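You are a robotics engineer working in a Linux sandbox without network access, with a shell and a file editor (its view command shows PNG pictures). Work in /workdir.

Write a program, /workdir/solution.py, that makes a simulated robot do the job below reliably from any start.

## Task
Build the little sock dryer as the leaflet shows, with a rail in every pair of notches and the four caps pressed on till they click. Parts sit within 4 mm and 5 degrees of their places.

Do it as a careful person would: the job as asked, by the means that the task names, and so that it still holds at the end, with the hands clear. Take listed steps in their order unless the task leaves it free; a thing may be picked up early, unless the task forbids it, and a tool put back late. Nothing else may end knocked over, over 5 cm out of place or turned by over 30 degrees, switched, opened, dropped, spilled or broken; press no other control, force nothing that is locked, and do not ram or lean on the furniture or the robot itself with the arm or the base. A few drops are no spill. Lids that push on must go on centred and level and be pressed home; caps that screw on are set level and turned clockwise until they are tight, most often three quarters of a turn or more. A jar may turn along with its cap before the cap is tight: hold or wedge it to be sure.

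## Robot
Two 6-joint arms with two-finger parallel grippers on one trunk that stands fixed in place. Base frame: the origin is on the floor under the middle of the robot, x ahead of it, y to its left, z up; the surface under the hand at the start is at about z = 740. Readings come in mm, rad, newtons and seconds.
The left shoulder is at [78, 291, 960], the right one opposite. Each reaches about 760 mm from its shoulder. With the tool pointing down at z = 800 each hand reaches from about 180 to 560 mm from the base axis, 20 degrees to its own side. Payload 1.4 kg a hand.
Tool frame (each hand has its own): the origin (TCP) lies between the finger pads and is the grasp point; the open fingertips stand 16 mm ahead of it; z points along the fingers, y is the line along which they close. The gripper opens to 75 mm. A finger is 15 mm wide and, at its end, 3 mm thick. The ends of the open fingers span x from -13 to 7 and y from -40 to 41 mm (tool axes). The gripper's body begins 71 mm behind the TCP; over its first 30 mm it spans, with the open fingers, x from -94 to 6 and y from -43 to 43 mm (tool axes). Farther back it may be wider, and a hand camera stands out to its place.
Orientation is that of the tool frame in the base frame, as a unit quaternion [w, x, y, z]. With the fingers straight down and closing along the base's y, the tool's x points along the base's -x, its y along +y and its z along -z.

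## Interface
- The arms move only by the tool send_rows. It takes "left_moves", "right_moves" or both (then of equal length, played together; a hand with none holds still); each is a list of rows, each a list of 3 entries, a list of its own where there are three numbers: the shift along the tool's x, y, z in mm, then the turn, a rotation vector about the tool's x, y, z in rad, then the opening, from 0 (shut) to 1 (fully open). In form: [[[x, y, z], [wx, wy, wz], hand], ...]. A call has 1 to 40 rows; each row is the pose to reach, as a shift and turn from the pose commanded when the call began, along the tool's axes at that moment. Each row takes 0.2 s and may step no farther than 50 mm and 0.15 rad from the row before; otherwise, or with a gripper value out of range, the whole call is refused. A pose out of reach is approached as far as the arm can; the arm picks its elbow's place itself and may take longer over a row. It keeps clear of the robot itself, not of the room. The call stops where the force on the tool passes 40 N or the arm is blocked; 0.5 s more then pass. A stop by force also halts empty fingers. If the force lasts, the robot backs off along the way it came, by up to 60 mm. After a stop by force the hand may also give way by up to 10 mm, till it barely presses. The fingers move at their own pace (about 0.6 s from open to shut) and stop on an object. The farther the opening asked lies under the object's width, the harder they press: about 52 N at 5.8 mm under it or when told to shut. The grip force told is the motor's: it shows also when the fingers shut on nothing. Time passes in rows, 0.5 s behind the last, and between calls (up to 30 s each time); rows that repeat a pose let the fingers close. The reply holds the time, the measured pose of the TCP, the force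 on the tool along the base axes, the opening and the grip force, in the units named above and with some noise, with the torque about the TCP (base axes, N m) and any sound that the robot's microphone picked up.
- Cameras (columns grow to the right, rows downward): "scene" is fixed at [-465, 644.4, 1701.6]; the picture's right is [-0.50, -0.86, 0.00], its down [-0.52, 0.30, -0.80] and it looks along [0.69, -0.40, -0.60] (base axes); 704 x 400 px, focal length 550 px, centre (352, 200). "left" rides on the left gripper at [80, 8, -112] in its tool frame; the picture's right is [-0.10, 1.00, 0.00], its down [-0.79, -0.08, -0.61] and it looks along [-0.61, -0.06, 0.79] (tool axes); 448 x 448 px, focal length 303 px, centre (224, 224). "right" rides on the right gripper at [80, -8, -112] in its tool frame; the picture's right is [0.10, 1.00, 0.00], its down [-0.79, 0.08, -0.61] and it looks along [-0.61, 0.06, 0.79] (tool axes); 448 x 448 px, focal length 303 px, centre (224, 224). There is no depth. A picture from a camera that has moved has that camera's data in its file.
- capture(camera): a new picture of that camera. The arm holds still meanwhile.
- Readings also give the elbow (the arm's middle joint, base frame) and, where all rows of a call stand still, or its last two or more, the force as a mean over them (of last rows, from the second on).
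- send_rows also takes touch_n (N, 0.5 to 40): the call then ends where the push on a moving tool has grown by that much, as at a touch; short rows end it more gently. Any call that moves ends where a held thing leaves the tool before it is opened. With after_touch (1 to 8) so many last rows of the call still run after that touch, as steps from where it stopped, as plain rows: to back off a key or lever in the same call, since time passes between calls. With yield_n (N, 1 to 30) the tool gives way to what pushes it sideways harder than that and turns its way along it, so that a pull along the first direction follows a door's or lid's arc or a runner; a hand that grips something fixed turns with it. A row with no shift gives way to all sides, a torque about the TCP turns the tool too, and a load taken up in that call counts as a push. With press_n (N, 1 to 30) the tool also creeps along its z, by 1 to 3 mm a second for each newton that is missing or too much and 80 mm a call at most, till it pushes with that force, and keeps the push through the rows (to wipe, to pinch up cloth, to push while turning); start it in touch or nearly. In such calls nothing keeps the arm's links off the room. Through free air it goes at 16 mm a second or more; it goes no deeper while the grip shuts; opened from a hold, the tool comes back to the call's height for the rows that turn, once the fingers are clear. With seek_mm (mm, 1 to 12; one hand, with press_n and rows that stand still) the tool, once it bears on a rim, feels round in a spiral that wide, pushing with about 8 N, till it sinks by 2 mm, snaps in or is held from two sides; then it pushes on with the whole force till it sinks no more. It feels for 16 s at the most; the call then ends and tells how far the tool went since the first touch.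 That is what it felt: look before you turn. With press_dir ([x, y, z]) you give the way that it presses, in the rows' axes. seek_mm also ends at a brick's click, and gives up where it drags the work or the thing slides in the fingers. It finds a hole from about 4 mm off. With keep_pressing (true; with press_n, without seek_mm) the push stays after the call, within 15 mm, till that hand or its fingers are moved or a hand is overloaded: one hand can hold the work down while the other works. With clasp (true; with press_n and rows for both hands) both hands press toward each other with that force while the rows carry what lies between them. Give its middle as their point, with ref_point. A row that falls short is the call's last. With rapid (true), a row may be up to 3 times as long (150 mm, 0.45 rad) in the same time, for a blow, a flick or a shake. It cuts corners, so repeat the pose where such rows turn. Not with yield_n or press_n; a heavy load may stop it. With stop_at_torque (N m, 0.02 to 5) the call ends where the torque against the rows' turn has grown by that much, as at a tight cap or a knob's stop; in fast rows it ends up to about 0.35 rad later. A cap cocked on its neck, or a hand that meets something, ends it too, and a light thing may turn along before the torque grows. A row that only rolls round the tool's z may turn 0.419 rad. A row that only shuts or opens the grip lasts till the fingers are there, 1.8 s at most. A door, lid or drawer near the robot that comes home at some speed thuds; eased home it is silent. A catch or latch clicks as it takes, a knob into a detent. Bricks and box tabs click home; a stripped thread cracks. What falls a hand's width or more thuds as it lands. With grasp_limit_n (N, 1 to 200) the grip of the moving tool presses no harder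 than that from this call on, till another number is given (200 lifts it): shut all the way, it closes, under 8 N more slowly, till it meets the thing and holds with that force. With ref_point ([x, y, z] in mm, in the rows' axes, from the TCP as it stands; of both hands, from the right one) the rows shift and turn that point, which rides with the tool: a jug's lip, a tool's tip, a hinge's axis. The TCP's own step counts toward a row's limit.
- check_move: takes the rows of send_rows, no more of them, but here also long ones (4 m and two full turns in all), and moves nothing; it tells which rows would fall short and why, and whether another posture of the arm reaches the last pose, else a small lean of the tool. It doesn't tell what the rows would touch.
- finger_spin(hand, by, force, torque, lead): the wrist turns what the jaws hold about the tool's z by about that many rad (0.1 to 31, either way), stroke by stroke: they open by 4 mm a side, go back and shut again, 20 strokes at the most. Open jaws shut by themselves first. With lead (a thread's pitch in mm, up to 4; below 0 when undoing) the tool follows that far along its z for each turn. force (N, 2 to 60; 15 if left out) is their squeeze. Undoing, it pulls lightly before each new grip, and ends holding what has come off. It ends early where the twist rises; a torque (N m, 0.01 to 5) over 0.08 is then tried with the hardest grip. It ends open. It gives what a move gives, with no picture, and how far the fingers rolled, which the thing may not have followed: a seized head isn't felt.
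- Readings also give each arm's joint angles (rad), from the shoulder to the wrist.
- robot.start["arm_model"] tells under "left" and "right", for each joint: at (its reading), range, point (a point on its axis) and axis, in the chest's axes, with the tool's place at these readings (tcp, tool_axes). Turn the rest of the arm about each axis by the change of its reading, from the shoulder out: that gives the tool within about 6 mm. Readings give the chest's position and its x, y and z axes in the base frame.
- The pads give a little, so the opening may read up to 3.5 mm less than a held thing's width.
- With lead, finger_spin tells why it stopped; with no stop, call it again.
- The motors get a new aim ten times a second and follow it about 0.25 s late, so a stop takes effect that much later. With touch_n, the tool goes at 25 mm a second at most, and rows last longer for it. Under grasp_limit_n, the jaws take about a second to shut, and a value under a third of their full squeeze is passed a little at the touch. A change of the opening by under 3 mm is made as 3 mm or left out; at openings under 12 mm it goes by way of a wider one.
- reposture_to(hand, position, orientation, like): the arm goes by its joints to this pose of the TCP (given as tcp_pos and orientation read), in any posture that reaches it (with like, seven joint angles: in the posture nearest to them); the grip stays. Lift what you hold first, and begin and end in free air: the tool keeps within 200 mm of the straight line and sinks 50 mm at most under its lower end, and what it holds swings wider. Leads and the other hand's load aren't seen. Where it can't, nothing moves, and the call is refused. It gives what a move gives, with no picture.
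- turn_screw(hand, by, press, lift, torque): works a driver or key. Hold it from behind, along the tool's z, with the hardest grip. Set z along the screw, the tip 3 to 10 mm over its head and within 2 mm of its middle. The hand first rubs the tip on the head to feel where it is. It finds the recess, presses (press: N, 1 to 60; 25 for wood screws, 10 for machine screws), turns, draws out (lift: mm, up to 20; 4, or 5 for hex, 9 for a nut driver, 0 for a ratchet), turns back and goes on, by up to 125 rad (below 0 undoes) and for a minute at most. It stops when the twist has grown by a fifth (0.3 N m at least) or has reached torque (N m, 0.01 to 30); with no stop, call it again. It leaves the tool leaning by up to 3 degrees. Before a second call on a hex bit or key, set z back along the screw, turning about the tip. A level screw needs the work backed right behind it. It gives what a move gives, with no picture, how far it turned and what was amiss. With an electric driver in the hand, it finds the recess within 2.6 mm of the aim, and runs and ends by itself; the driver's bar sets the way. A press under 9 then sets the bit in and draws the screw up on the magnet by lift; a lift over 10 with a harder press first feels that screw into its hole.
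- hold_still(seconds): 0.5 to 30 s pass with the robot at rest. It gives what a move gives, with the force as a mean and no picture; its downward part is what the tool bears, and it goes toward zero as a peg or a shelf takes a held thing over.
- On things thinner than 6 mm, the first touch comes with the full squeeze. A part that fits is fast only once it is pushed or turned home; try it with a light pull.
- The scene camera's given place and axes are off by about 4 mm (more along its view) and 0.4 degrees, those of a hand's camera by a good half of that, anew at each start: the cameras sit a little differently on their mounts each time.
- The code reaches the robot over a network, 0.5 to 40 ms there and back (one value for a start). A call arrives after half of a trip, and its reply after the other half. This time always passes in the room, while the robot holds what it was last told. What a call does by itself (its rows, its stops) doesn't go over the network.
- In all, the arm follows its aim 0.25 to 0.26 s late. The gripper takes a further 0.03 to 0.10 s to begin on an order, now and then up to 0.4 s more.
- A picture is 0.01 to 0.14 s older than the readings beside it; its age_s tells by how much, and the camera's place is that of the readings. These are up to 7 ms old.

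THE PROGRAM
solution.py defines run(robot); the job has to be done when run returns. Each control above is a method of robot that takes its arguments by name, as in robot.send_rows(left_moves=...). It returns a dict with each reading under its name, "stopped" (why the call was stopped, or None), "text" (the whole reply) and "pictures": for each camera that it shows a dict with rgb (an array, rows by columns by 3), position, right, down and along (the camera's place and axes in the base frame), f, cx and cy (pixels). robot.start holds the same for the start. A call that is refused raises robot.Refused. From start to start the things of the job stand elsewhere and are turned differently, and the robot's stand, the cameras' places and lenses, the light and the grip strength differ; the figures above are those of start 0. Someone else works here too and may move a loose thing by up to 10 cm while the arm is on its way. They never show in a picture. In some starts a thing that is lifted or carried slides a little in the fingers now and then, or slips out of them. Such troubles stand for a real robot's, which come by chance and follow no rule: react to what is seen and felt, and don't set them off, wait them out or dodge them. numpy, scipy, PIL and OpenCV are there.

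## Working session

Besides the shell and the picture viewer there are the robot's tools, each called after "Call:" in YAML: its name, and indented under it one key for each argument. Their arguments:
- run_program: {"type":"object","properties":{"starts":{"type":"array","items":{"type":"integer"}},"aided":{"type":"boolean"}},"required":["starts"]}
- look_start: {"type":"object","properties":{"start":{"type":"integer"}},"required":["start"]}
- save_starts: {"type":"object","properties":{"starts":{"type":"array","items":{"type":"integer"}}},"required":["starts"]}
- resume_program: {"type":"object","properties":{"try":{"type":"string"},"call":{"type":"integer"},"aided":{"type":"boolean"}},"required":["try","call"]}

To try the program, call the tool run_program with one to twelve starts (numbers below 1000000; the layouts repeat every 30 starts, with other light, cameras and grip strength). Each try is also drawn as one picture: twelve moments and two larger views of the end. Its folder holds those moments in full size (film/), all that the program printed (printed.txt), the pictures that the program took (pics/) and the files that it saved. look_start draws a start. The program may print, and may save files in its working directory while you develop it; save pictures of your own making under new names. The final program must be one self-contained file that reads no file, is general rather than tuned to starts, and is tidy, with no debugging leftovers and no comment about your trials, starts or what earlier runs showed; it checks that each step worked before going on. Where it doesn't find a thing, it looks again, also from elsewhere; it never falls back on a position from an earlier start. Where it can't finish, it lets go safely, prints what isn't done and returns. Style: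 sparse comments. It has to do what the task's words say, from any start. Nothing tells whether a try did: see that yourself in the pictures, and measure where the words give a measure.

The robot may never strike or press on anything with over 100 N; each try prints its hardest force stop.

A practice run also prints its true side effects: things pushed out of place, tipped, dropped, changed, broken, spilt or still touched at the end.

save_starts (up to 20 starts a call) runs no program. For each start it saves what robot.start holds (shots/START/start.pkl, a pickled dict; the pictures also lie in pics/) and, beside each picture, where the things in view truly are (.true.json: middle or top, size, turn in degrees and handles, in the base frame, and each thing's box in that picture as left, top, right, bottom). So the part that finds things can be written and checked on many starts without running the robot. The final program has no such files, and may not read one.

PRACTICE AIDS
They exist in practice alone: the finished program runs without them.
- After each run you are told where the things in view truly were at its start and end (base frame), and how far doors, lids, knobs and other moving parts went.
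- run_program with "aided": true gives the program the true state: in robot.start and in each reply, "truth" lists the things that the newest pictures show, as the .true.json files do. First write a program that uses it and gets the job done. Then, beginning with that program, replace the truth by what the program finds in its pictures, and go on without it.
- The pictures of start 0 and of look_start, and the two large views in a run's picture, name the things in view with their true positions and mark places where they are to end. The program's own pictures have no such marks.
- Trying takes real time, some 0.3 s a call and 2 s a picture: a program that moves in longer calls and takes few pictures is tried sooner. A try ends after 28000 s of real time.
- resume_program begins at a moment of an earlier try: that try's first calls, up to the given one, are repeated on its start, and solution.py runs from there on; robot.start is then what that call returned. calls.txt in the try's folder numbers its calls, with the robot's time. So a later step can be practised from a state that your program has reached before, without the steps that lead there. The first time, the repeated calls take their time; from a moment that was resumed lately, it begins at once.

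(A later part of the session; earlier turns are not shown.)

```bash
cd /workdir; cat src/i_work.py; cat dev/harness.py
```

```text
# ---------------------------------------------------------------- skills

def pad_spread(local, along, across, pitch, cant):
    """Doubt about a held part: it may slide and pitch between the pads, but hardly move across them."""
    about = adjoint(inv(local))
    return about @ spread_about((0, 0, 6), (along, across, along), (cant, pitch, cant)) @ about.T


def flat_spread(part, shifts, turn, rise=0.05, tilt=0.01):
    """Doubt about a part that may have slid on the table."""
    about = adjoint(inv(part.pose) @ shift_by(part.middle))
    return about @ spread_about((0, 0, 0), (shifts, shifts, rise), (tilt, tilt, turn)) @ about.T


def misfit_slopes(part, seat):
    """Slopes of how far a part's key points lie from its holders' axes."""
    def point_slopes(thing, point):
        pose, slopes = thing.locate()
        return np.diag([1, 1, 0.6]) @ pose[:3, :3] @ np.c_[np.eye(3), np.cross(point, np.eye(3))] @ slopes
    rise = (0, 0, seat.height(part))
    rows = [point_slopes(part, key) - point_slopes(holder, np.add(point, rise)) for key, (holder, point) in zip(seat.keys, seat.holders)]
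    return np.vstack(rows) / np.sqrt(len(rows))


def doubt(slopes, cov):
    return np.sqrt(np.trace(slopes @ cov @ slopes.T))


class Hands:
    """Moving about, looking, picking and placing."""

    def __init__(self, world):
        self.world, self.arms, self.estimate = world, world.arms, world.estimate

    def other(self, arm):
        return self.arms[OTHER[arm.hand]]

    def free_arms(self):
        return [arm for arm in self.arms.values() if arm.load is None]

    def space(self, arm, without=(), also=(), gap=None):
        other, load = self.other(arm), arm.load
        blocks = self.world.blocks([load, *without]) + arm_blocks(other.hand, other.posture, other.gap) + list(also)
        balls = load and Cluster(6, np.c_[apply(load.local, load.shape.balls[:, :3]), load.shape.balls[:, 3]])
        return Space(arm.hand, blocks, arm.gap if gap is None else gap, balls)

    def travel(self, arm, posture, make_way=True, opening=None):
        if not reachable(posture):
            raise Trouble(f"the {arm.hand} arm cannot reach its goal")
        if opening is not None and self.space(arm).clearances(arm.posture, opening)[0, 0] > 12:
            arm.set_opening(opening)
        space = self.space(arm)
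        if make_way and not self.parked(self.other(arm)):
            other = self.other(arm)
            line = np.linspace(arm.posture, posture, 12)
            if Space(arm.hand, arm_blocks(other.hand, other.posture, other.gap), 75.0, space.load, 80.0).clearance(line).min() < 60:
                try:
                    self.park(other)
                except Trouble:
                    self.park(arm)
                    self.park(other)
                space = self.space(arm)
        path = space.path(arm.posture, posture)
        if path is None:
            raise Trouble(f"no free way for the {arm.hand} arm")
        dbg("travel", arm.hand, len(path), "clear %.0f" % space.clearance(space.paced(path)).min())
        arm.follow(arm.motors([path[0], *space.paced(path)])[1:], hold=2)
        if opening is not None:
            arm.set_opening(opening)

    def parked(self, arm):
        return np.abs(arm.q - PARKED[arm.hand]).max() < 0.2

    def park(self, arm):
        if not self.parked(arm):
            self.travel(arm, PARKED[arm.hand], False)

    def viewpoints(self, arm, target, near, far, also=(), count=5000):
        """Free postures in which the camera has a point well in view."""
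        rise = np.arcsin(RNG.uniform(0.05, 1, count))
        aim = rot(2, RNG.uniform(-PI, PI, count)) @ rot(1, PI / 2 + rise) @ rot(2, RNG.uniform(-PI, PI, count))
        cameras = shift_by(target) @ aim @ shift(z=-RNG.uniform(near, far, count)) @ rot(0, -12 * DEG)
        q = ik(arm.hand, cameras @ inv(arm.mount), 0.12)
        q = q[reachable(q)]
        return q[self.space(arm, also=also, gap=75.0).clearance(q) > 28] if len(q) else q

    def worth(self, arm, posture, slopes, parts):
        """The doubt that would be left after a picture from a posture."""
        world, guess = self.world, copy.deepcopy(self.estimate)
        q = posture - arm.bias(arm.q)
        camera = arm.locate_camera(q)
        lens = Lens(camera[0], arm.f, arm.centre, world.screens(arm, q))
        guess.fade(arm.leftover, 0, 0.003 ** 2 * np.eye(6))
        evidence = []
        for part, outline in zip(parts, lens.outlines([(p.pose, p.shape) for p in parts], world.scene(), 70)):
            if outline.length > 30:
                pose, part_slopes = relative(camera, part.locate())
                evidence.append((part_slopes, *outline.information(pose, np.where(outline.silhouette, 0.5, 0.15))))
        if evidence:
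            guess.absorb(*stacked(evidence)[:2])
        return doubt(slopes, guess.cov)

    def look(self, arm, part, spread):
        """Takes a picture; if a part is not where it should be, seeks it there within a spread."""
        view = self.world.observe(arm)
        if part.missed:
            part.loosen(spread)
            self.world.observe(arm, view, [p for p in self.world.parts if p is not part])

    def watch(self, arm, part, seat, also=(), stay=True):
        """Brings an arm to where it sees best how a part lies to its seat."""
        slopes, parts = misfit_slopes(part, seat), [part] + [holder for holder, _ in seat.holders]
        target = seat.points(seat.height(part)).mean(0)
        size = 130 + 1.1 * np.ptp(seat.keys[:, 0])
        postures = list(self.viewpoints(arm, target, size, size + 170, also)[:16])
        if stay and self.space(arm, also=also).clearance(arm.posture)[0] > 20:
            postures.append(arm.posture)
        costs = [self.worth(arm, q, slopes, parts) + Space.stride(arm.posture, q) / 12000 for q in postures]
        for k in np.argsort(costs)[:3]:
            try:
                if np.abs(postures[k] - arm.posture).max() > 0.01:
                    self.travel(arm, postures[k], False, 75.0)
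                dbg("watch expects %.2f of" % costs[k], len(costs))
                return
            except Trouble:
                continue

    def doubt(self, part, seat):
        return doubt(misfit_slopes(part, seat), self.estimate.cov)

    def measure(self, arm, part, seat, also, wanted=0.5):
        """Looks until it is known well enough how a held part lies to its seat."""
        base, slid, confirmed = self.world.base, pad_spread(part.local, 5, 0.3, 6, 0.5), False
        for look in range(4):
            if look:
                self.watch(self.other(arm), part, seat, also, look == 1)
            self.look(self.other(arm) if look else arm, part, slid)
            confirmed |= any((p.match or 0) > self.world.GOOD_MATCH and p.seen > 100 for p, _ in seat.holders)
            dbg("doubt %.2f" % self.doubt(part, seat), "misfit", seat.misfit(part))
            if base.missed and base.seen > 300 and not confirmed:
                raise BaseMoved("the base was moved")
            if confirmed and self.doubt(part, seat) < wanted * (1 + 0.6 * look):
                return
        if self.doubt(part, seat) > 2.5:
            raise Trouble(f"the {part.kind} cannot be seen over its place")

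    def examine(self, part, seat, first):
        """How a part that nobody holds lies to its seat, or None if it is not seen there."""
        arms = [first, self.other(first)]
        for look in range(5):
            arm = arms[look % 2]
            if look > 1:
                self.watch(arm, part, seat, stay=False)
            self.look(arm, part, spread_about(part.shape.middle, 5, 3))
            dbg("examine %.2f" % self.doubt(part, seat), seat.misfit(part))
            if look and self.doubt(part, seat) < 0.8 + 0.1 * look:
                return seat.misfit(part)
        return None

    # -- taking

    def take(self, move):
        arm, part = self.arms[move.hand], move.part

        def tool(back=0.0):
            return part.pose @ move.from_twin @ move.grip @ shift(z=-back)

        self.travel(arm, ik(arm.hand, tool(move.standoff + 12)), opening=move.opening)
        self.world.observe(arm)
        if part.missed:
            part.sure = False
            raise (BaseMoved if part is self.world.base else Trouble)(f"the {part.kind} is not where it was")
        within = np.clip((move.opening - move.width) / 4.5, 1.0, 2.3)
        weights = np.diag([1, 1, 0.7, 30, 30, 30])
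        arm.glide(tool(move.standoff - 6))
        arm.settle(tool(move.standoff - 6), weights, within, 4)
        arm.glide(tool(), 5.0)
        arm.settle(tool(), weights, within, 3)
        dbg("take at", pose_error(arm.pose, tool()) * [1, 1, 1, 57, 57, 57])
        slip = untwist(inv(arm.pose) @ tool()) * (1, 0, 1, 0, 1, 0)
        arm.set_opening(0.0)
        dbg("gap", arm.gap, move.width)
        if not -4.5 < arm.gap - move.width < 2.5:
            part.sure = False
            arm.set_opening(move.opening)
            arm.glide(arm.pose @ shift(z=-move.standoff))
            raise Trouble(f"the {part.kind} was not gripped")
        local = twist(slip) @ inv(move.to_twin @ move.grip)
        part.put(arm, local, pad_spread(local, 1.3, 0.5, 1.3, 0.6))
        arm.load = part

    def lift(self, arm, height):
        arm.glide(shift(z=height) @ arm.pose, 6.0)

    # -- leaving

    def holding(self, move, height):
        """The tool pose that holds the part at a height over its seat."""
        return move.seat.pose(height) @ inv(move.part.local)

    def lower(self, move, height, stride):
        """Guides the part down to a height over its seat, pushing harder where it sticks."""
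        arm, part, seat = self.arms[move.hand], move.part, move.seat
        force = 0.0
        for _ in range(40):
            now = seat.height(part)
            if now < height + 1.5:
                return True
            push = arm.give(seat.points(now).mean(0), -force * seat.pose()[:3, 2])
            try:
                arm.glide(self.holding(move, max(now - (stride if force == 0 else 5), height - 1)), 4.0, push)
            except Stopped:
                if arm.gap < move.width - 5:
                    raise
                return False
            dbg("lower %.1f -> %.1f F %.0f" % (now, seat.height(part), force), seat.misfit(part), "f", arm.force)
            if now - seat.height(part) > 1.5:
                force = max(force - 1, 0) * (now - seat.height(part) < 8)
            elif force >= seat.force:
                return False
            else:
                force = min(1.5 * force + 3, seat.force)
        return False

    def insert(self, move):
        arm, part, seat = self.arms[move.hand], move.part, move.seat
        self.travel(arm, ik(arm.hand, self.holding(move, seat.above)))
        if seat.height(part) > seat.entry + 22:
            arm.glide(self.holding(move, seat.entry + 16))
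        part.loosen(pad_spread(part.local, 0.7, 0.1, 0.7, 0.1))
        tools = [self.holding(move, h) for h in np.linspace(0, seat.entry + 12, 3)] + [self.holding(move, 0) @ shift(z=-move.standoff - 20)]
        swept = [b for q in ik(arm.hand, np.array(tools)) if reachable(q) for b in arm_blocks(arm.hand, q, move.opening)]
        for attempt in range(3):
            self.measure(arm, part, seat, swept)
            hover = self.holding(move, seat.entry + 5)
            arm.glide(hover, 4.0)
            dbg("hover", seat.misfit(part))
            weights = lever_weights(hover, apply(part.pose, seat.keys), 0.3, 35)
            left = arm.settle(hover, weights, 0.9, 8)
            dbg("settle %.2f" % left, seat.misfit(part))
            if self.lower(move, seat.entry - 7, 12):
                break
            dbg("STUCK", self.world.observe(self.other(arm)) and seat.misfit(part))
            arm.glide(self.holding(move, seat.entry + 12))
            self.jostled(move)
        else:
            raise Trouble(f"the {part.kind} does not go in")
        self.lower(move, -2.5 - 6 * (part.kind == "cap"), 22)
        self.jostled(move)
        dbg("pressed", self.world.observe(self.other(arm)) and seat.misfit(part))
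        self.release(move)

    def put_down(self, move):
        arm, part = self.arms[move.hand], move.part
        self.travel(arm, ik(arm.hand, self.holding(move, move.seat.above)))
        self.look(arm, part, pad_spread(part.local, 5, 0.3, 6, 0.5))
        arm.glide(self.holding(move, 9))
        arm.settle(self.holding(move, 6), np.diag([0.4, 0.4, 1, 30, 30, 30]), 2.0, 3)
        for _ in range(3):
            if move.seat.height(part) > 0.5:
                arm.glide(self.holding(move, -2), 3.0)
        dbg("put down", move.seat.height(part))
        self.release(move)
        part.sure = False

    def jostled(self, move):
        base = self.world.base
        base.loosen(flat_spread(base, 1.0, 0.4))
        move.part.loosen(pad_spread(move.part.local, 1.0, 0.15, 1.0, 0.3))
        for holder, _ in move.seat.holders:
            if holder.kind == "upright":
                holder.loosen(spread_about((0, 0, 15), 0.1, 0.3))

    def release(self, move):
        arm, part = self.arms[move.hand], move.part
        arm.follow([arm.q], np.zeros(6))
        arm.set_opening(move.opening)
        arm.load = None
        part.attach(self.world.base if move.seat.holders else None)
        part.loosen(spread_about(part.shape.middle, 1.0, 0.8))
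        arm.glide(arm.pose @ shift(z=-move.standoff - 8), 6.0)

    def slide(self, move):
        arm, base = self.arms[move.hand], move.part
        self.take(move)
        try:
            way = ik(arm.hand, shift(z=1) @ between(base.pose, move.seat.final, 40) @ inv(base.local))
            if reachable(way).all():
                arm.follow(arm.motors(way)[1:])
        finally:
            dbg("slid", untwist(inv(move.seat.final) @ base.pose) * [1, 1, 1, 57, 57, 57])
            flat = shift(*base.pose[:2, 3], TABLE) @ rot(2, heading(base.pose))
            self.release(move)
            base.put(None, flat, 0)
            base.loosen(flat_spread(base, 5, 2.5))
"""dev harness: loads src/*.py as module 'core', logs, records replies, checkpoints"""
import os,sys,glob,pickle,time,types,re,traceback
os.environ.setdefault('OMP_NUM_THREADS','1');os.environ.setdefault('OPENBLAS_NUM_THREADS','1')
core=types.ModuleType('core');sys.modules['core']=core
for _f in sorted(glob.glob('/workdir/src/[a-y]_*.py')): exec(compile(open(_f).read(),_f,'exec'),core.__dict__)
from core import *
cv2.setNumThreads(1)
np.set_printoptions(precision=1,suppress=True,linewidth=190)
class G: n=0;pic=0;out=sys.stdout;t0=time.time();clock=0;save=False
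def dbg(*a): print('[%d]'%G.n,*[np.round(x,2) if isinstance(x,float) else x for x in a],file=G.out,flush=True)
def overlay(view,world,sc=2,things=None):
    im=cv2.resize(view.rgb,None,fx=sc,fy=sc,interpolation=cv2.INTER_CUBIC);things=things or world.scene()
    if things:
      for (m,sh),o in zip(things,view.outlines(things,things,500)):
        for p,s in zip((view.pixels(apply(inv(view.pose)@m,o.points))+.5)*sc-.5,o.silhouette): cv2.circle(im,(int(p[0]*4),int(p[1]*4)),3,(255,0,0) if s else (255,255,0),-1,cv2.LINE_AA,2)
    return im
def show(ims,cols=2,f='/workdir/v/m.png'):
    ims=list(ims);ims+=[ims[0]*0]*(-len(ims)%cols);cv2.imwrite(f,np.vstack([np.hstack(ims[i:i+cols]) for i in range(0,len(ims),cols)])[...,::-1])
def name(w,p): return p.kind[:2]+str(w.of_kind(p.kind).index(p))
def dbg_view(w,arm,view):
    dbg('see',arm.hand[0],' '.join('%s:%.2f/%d'%(name(w,p),p.match,p.seen) for p in w.parts if p.match is not None))
    if G.save: cv2.imwrite('o%04d.jpg'%G.n,overlay(view,w)[...,::-1],[1,88])
def dbg_reply(r):
    if r.get('stopped'): dbg('STOPPED',r['stopped'])
    for k in r:
        if k not in('clock','stopped','text','pictures') and not re.match('(left|right)_|chest',k): dbg('REPLY',k,r[k])
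def dbg_fits(fits):
    for pose,share,length,p in fits: core.dbg('guess',p.kind,'%.2f/%d'%(share,length),apply(pose,p.shape.middle),pose[2,:3],'yaw %.0f'%(heading(pose)/DEG))
core.dbg_fits=dbg_fits
def dbg_move(W,m):
    a=m.part.pose@m.from_twin@m.grip;b=m.seat.pose()@m.to_twin@m.grip;ti=lambda x:np.degrees(np.arccos(-x[2,2]))
    dbg('MOVE',m.hand,name(W,m.part),'RELAY' if isinstance(m.seat,Spot) else '','cost %.1f w %.0f tilt %.0f>%.0f'%(m.cost,m.width,ti(a),ti(b)),'at',(m.to_twin@m.grip)[:3,3],'to',m.seat.pose()[:3,3])
core.dbg_move=dbg_move;core.dbg_check=lambda *a:checkpoint(*a)
core.dbg,core.dbg_view,core.dbg_reply=dbg,dbg_view,dbg_reply
class Proxy:
    real=None;rec=None
    def __getstate__(s): return {'x':1}
    def __getattr__(s,k):
        if k.startswith('__'): raise AttributeError(k)
        if k in('start','Refused'): return getattr(Proxy.real,k)
        def f(**a):
            r=getattr(Proxy.real,k)(**a);G.n+=1;G.clock=r.get('clock',G.clock)
            if Proxy.rec: pickle.dump((G.n,k,a,r),Proxy.rec);Proxy.rec.flush()
            return r
        return f
class Pk(pickle.Pickler):
    def persistent_id(s,o):
        if isinstance(o,Shape):
            for k,v in SHAPES.items():
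                if v is o: return k
class Up(pickle.Unpickler):
    def persistent_load(s,k): return SHAPES[k]
def checkpoint(state,tag=''):
    dbg('CHECKPOINT',tag,'clock %.0f real %.0f cpu %.0f'%(G.clock,time.time()-G.t0,time.process_time()))
    if G.save: Pk(open('ck%04d.pkl'%G.n,'wb')).dump((state,G.n,core.RNG.bit_generator.state))
def restore(f):
    state,G.n,core.RNG.bit_generator.state=Up(open(f,'rb')).load();return state
def begin(robot):
    Proxy.real=robot;Proxy.rec=open('rec.pkl','wb');pickle.dump((0,'start',{},robot.start),Proxy.rec);G.out=open('log.txt','w');G.save=True
    return Proxy(),int(re.search(r'start(\d+)',os.getcwd()).group(1))
def records(d):
    out=[];f=open(d+'/rec.pkl','rb')
    try:
        while 1: out.append(pickle.load(f))
    except EOFError: return out
exec(open('/workdir/dev/seed.py').read())
```

Call:
run_program:
  starts: [0,12,15]

```text
start 0: the program ran to its end; ended at 662 s after 297 calls; force stops 0; side effects: airer rail is still touched; picture: runs/014_start0/film.png
truly, at the start (base frame, mm): dryer base middle [541.0, 163.0, 760.0], turned 9.0 degrees; drying rail middle [494.0, 565.0, 771.0], turned 16.0 degrees; drying rail middle [502.0, 536.0, 771.0], turned 16.0 degrees; drying rail middle [510.0, 508.0, 771.0], turned 16.0 degrees; drying rail middle [518.0, 479.0, 771.0], turned 16.0 degrees; drying rail middle [526.0, 450.0, 771.0], turned 16.0 degrees; drying rail middle [534.0, 421.0, 771.0], turned 16.0 degrees; drying rail middle [542.0, 392.0, 771.0], turned 16.0 degrees; drying rail middle [550.0, 363.0, 771.0], turned 16.0 degrees; dryer upright middle [390.0, -220.0, 876.0], turned -90.0 degrees; dryer upright middle [460.0, -220.0, 876.0], turned -90.0 degrees; dryer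 upright middle [530.0, -220.0, 876.0], turned -90.0 degrees; dryer upright middle [600.0, -220.0, 876.0], turned -90.0 degrees; wide dryer arm middle [495.0, -25.0, 764.0], turned 0.0 degrees; wide dryer arm middle [495.0, -68.0, 764.0], turned 0.0 degrees; narrow dryer arm middle [495.0, -111.0, 764.0], turned 0.0 degrees
truly, at the end (base frame, mm): dryer base middle [454.0, 149.0, 760.0], turned -10.0 degrees; drying rail middle [494.0, 565.0, 771.0], turned 16.0 degrees; drying rail middle [502.0, 536.0, 771.0], turned 16.0 degrees; drying rail middle [510.0, 508.0, 771.0], turned 16.0 degrees; drying rail middle [518.0, 479.0, 771.0], turned 16.0 degrees; drying rail middle [526.0, 450.0, 771.0], turned 16.0 degrees; drying rail middle [436.0, 52.0, 941.0], turned -8.0 degrees; drying rail middle [542.0, 392.0, 771.0], turned 16.0 degrees; drying rail middle [550.0, 363.0, 771.0], turned 16.0 degrees; dryer upright middle [587.0, 154.0, 873.0], turned -40.0 degrees; dryer upright middle [577.0, 97.0, 873.0], turned -55.0 degrees; dryer upright middle [331.0, 201.0, 873.0], turned -44.0 degrees; dryer upright middle [321.0, 143.0, 873.0], turned -44.0 degrees; wide dryer arm middle [326.0, 172.0, 876.0], turned 80.0 degrees; wide dryer arm middle [582.0, 126.0, 876.0], turned 80.0 degrees; narrow dryer arm middle [495.0, -111.0, 764.0], turned 0.0 degrees
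Traceback (most recent call last):
  File "solution.py", line 5, in run
    B=Builder(robot);B.build();checkpoint(B,'END')
                     ~~~~~~~^^
  File "/workdir/src/k_build.py", line 18, in build
    self.assemble()
    ~~~~~~~~~~~~~^^
  File "/workdir/src/k_build.py", line 23, in assemble
    self.fill(seat)
    ~~~~~~~~~^^^^^^
  File "/workdir/src/k_build.py", line 82, in fill
    raise Trouble(f"a {seat.kind} could not be put in its place")
core.Trouble: a rail could not be put in its place

start 12: the program ran to its end; ended at 644 s after 293 calls; force stops 0; side effects: airer rail is still touched; picture: runs/014_start12/film.png
truly, at the start (base frame, mm): dryer base middle [534.0, 86.0, 760.0], turned 90.0 degrees; drying rail middle [560.0, 552.0, 771.0], turned -10.0 degrees; drying rail middle [554.0, 523.0, 771.0], turned -10.0 degrees; drying rail middle [549.0, 493.0, 771.0], turned -10.0 degrees; drying rail middle [544.0, 464.0, 771.0], turned -10.0 degrees; drying rail middle [538.0, 434.0, 771.0], turned -10.0 degrees; drying rail middle [533.0, 405.0, 771.0], turned -10.0 degrees; drying rail middle [528.0, 375.0, 771.0], turned -10.0 degrees; drying rail middle [522.0, 346.0, 771.0], turned -10.0 degrees; dryer upright middle [390.0, -320.0, 876.0], turned -90.0 degrees; dryer upright middle [460.0, -320.0, 876.0], turned -90.0 degrees; dryer upright middle [530.0, -320.0, 876.0], turned -90.0 degrees; dryer upright middle [600.0, -320.0, 876.0], turned -90.0 degrees; wide dryer arm middle [495.0, -125.0, 764.0], turned 0.0 degrees; wide dryer arm middle [495.0, -168.0, 764.0], turned 0.0 degrees; narrow dryer arm middle [495.0, -211.0, 764.0], turned 0.0 degrees
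truly, at the end (base frame, mm): dryer base middle [451.0, 96.0, 760.0], turned 136.0 degrees; drying rail middle [560.0, 552.0, 771.0], turned -10.0 degrees; drying rail middle [554.0, 523.0, 771.0], turned -10.0 degrees; drying rail middle [520.0, 157.0, 1013.0], turned -45.0 degrees; drying rail middle [544.0, 464.0, 771.0], turned -10.0 degrees; drying rail middle [538.0, 434.0, 771.0], turned -10.0 degrees; drying rail middle [533.0, 405.0, 771.0], turned -10.0 degrees; drying rail middle [528.0, 375.0, 771.0], turned -10.0 degrees; drying rail middle [522.0, 346.0, 771.0], turned -10.0 degrees; dryer upright middle [565.0, 27.0, 873.0], turned -55.0 degrees; dryer upright middle [377.0, 207.0, 873.0], turned -32.0 degrees; dryer upright middle [525.0, -15.0, 873.0], turned -55.0 degrees; dryer upright middle [337.0, 165.0, 873.0], turned -30.0 degrees; wide dryer arm middle [358.0, 187.0, 976.0], turned 46.0 degrees; wide dryer arm middle [545.0, 6.0, 876.0], turned 46.0 degrees; narrow dryer arm middle [495.0, -211.0, 764.0], turned 0.0 degrees
Traceback (most recent call last):
  File "solution.py", line 5, in run
    B=Builder(robot);B.build();checkpoint(B,'END')
                     ~~~~~~~^^
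  File "/workdir/src/k_build.py", line 18, in build
    self.assemble()
    ~~~~~~~~~~~~~^^
  File "/workdir/src/k_build.py", line 23, in assemble
    self.fill(seat)
    ~~~~~~~~~^^^^^^
  File "/workdir/src/k_build.py", line 82, in fill
    raise Trouble(f"a {seat.kind} could not be put in its place")
core.Trouble: a rail could not be put in its place

start 15: the program ran to its end; ended at 1560 s after 699 calls; force stops 0; side effects: none; picture: runs/014_start15/film.png
truly, at the start (base frame, mm): dryer base middle [546.0, 12.0, 760.0], turned -100.0 degrees; drying rail middle [524.0, 505.0, 771.0], turned -2.0 degrees; drying rail middle [524.0, 475.0, 771.0], turned -2.0 degrees; drying rail middle [523.0, 445.0, 771.0], turned -2.0 degrees; drying rail middle [522.0, 415.0, 771.0], turned -2.0 degrees; drying rail middle [521.0, 385.0, 771.0], turned -2.0 degrees; drying rail middle [520.0, 355.0, 771.0], turned -2.0 degrees; drying rail middle [520.0, 325.0, 771.0], turned -2.0 degrees; drying rail middle [519.0, 295.0, 771.0], turned -2.0 degrees; dryer upright middle [409.0, -428.0, 876.0], turned -85.0 degrees; dryer upright middle [478.0, -422.0, 876.0], turned -85.0 degrees; dryer upright middle [548.0, -416.0, 876.0], turned -85.0 degrees; dryer upright middle [618.0, -410.0, 876.0], turned -85.0 degrees; wide dryer arm middle [496.0, -225.0, 764.0], turned 5.0 degrees; wide dryer arm middle [500.0, -267.0, 764.0], turned 5.0 degrees; narrow dryer arm middle [504.0, -310.0, 764.0], turned 5.0 degrees
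truly, at the end (base frame, mm): dryer base middle [440.0, 8.0, 760.0], turned -53.0 degrees; drying rail middle [488.0, 44.0, 981.0], turned -53.0 degrees; drying rail middle [440.0, 8.0, 980.0], turned -53.0 degrees; drying rail middle [393.0, -29.0, 980.0], turned -53.0 degrees; drying rail middle [367.0, -53.0, 885.0], turned -53.0 degrees; drying rail middle [392.0, -28.0, 880.0], turned -53.0 degrees; drying rail middle [449.0, 16.0, 893.0], turned -53.0 degrees; drying rail middle [500.0, 54.0, 890.0], turned -46.0 degrees; drying rail middle [516.0, 64.0, 881.0], turned -53.0 degrees; dryer upright middle [384.0, 130.0, 873.0], turned -4.0 degrees; dryer upright middle [541.0, -78.0, 873.0], turned -53.0 degrees; dryer upright middle [338.0, 95.0, 873.0], turned -20.0 degrees; dryer upright middle [495.0, -113.0, 873.0], turned -57.0 degrees; wide dryer arm middle [518.0, -96.0, 876.0], turned 37.0 degrees; wide dryer arm middle [361.0, 112.0, 876.0], turned 37.0 degrees; narrow dryer arm middle [361.0, 113.0, 976.0], turned 37.0 degrees
```

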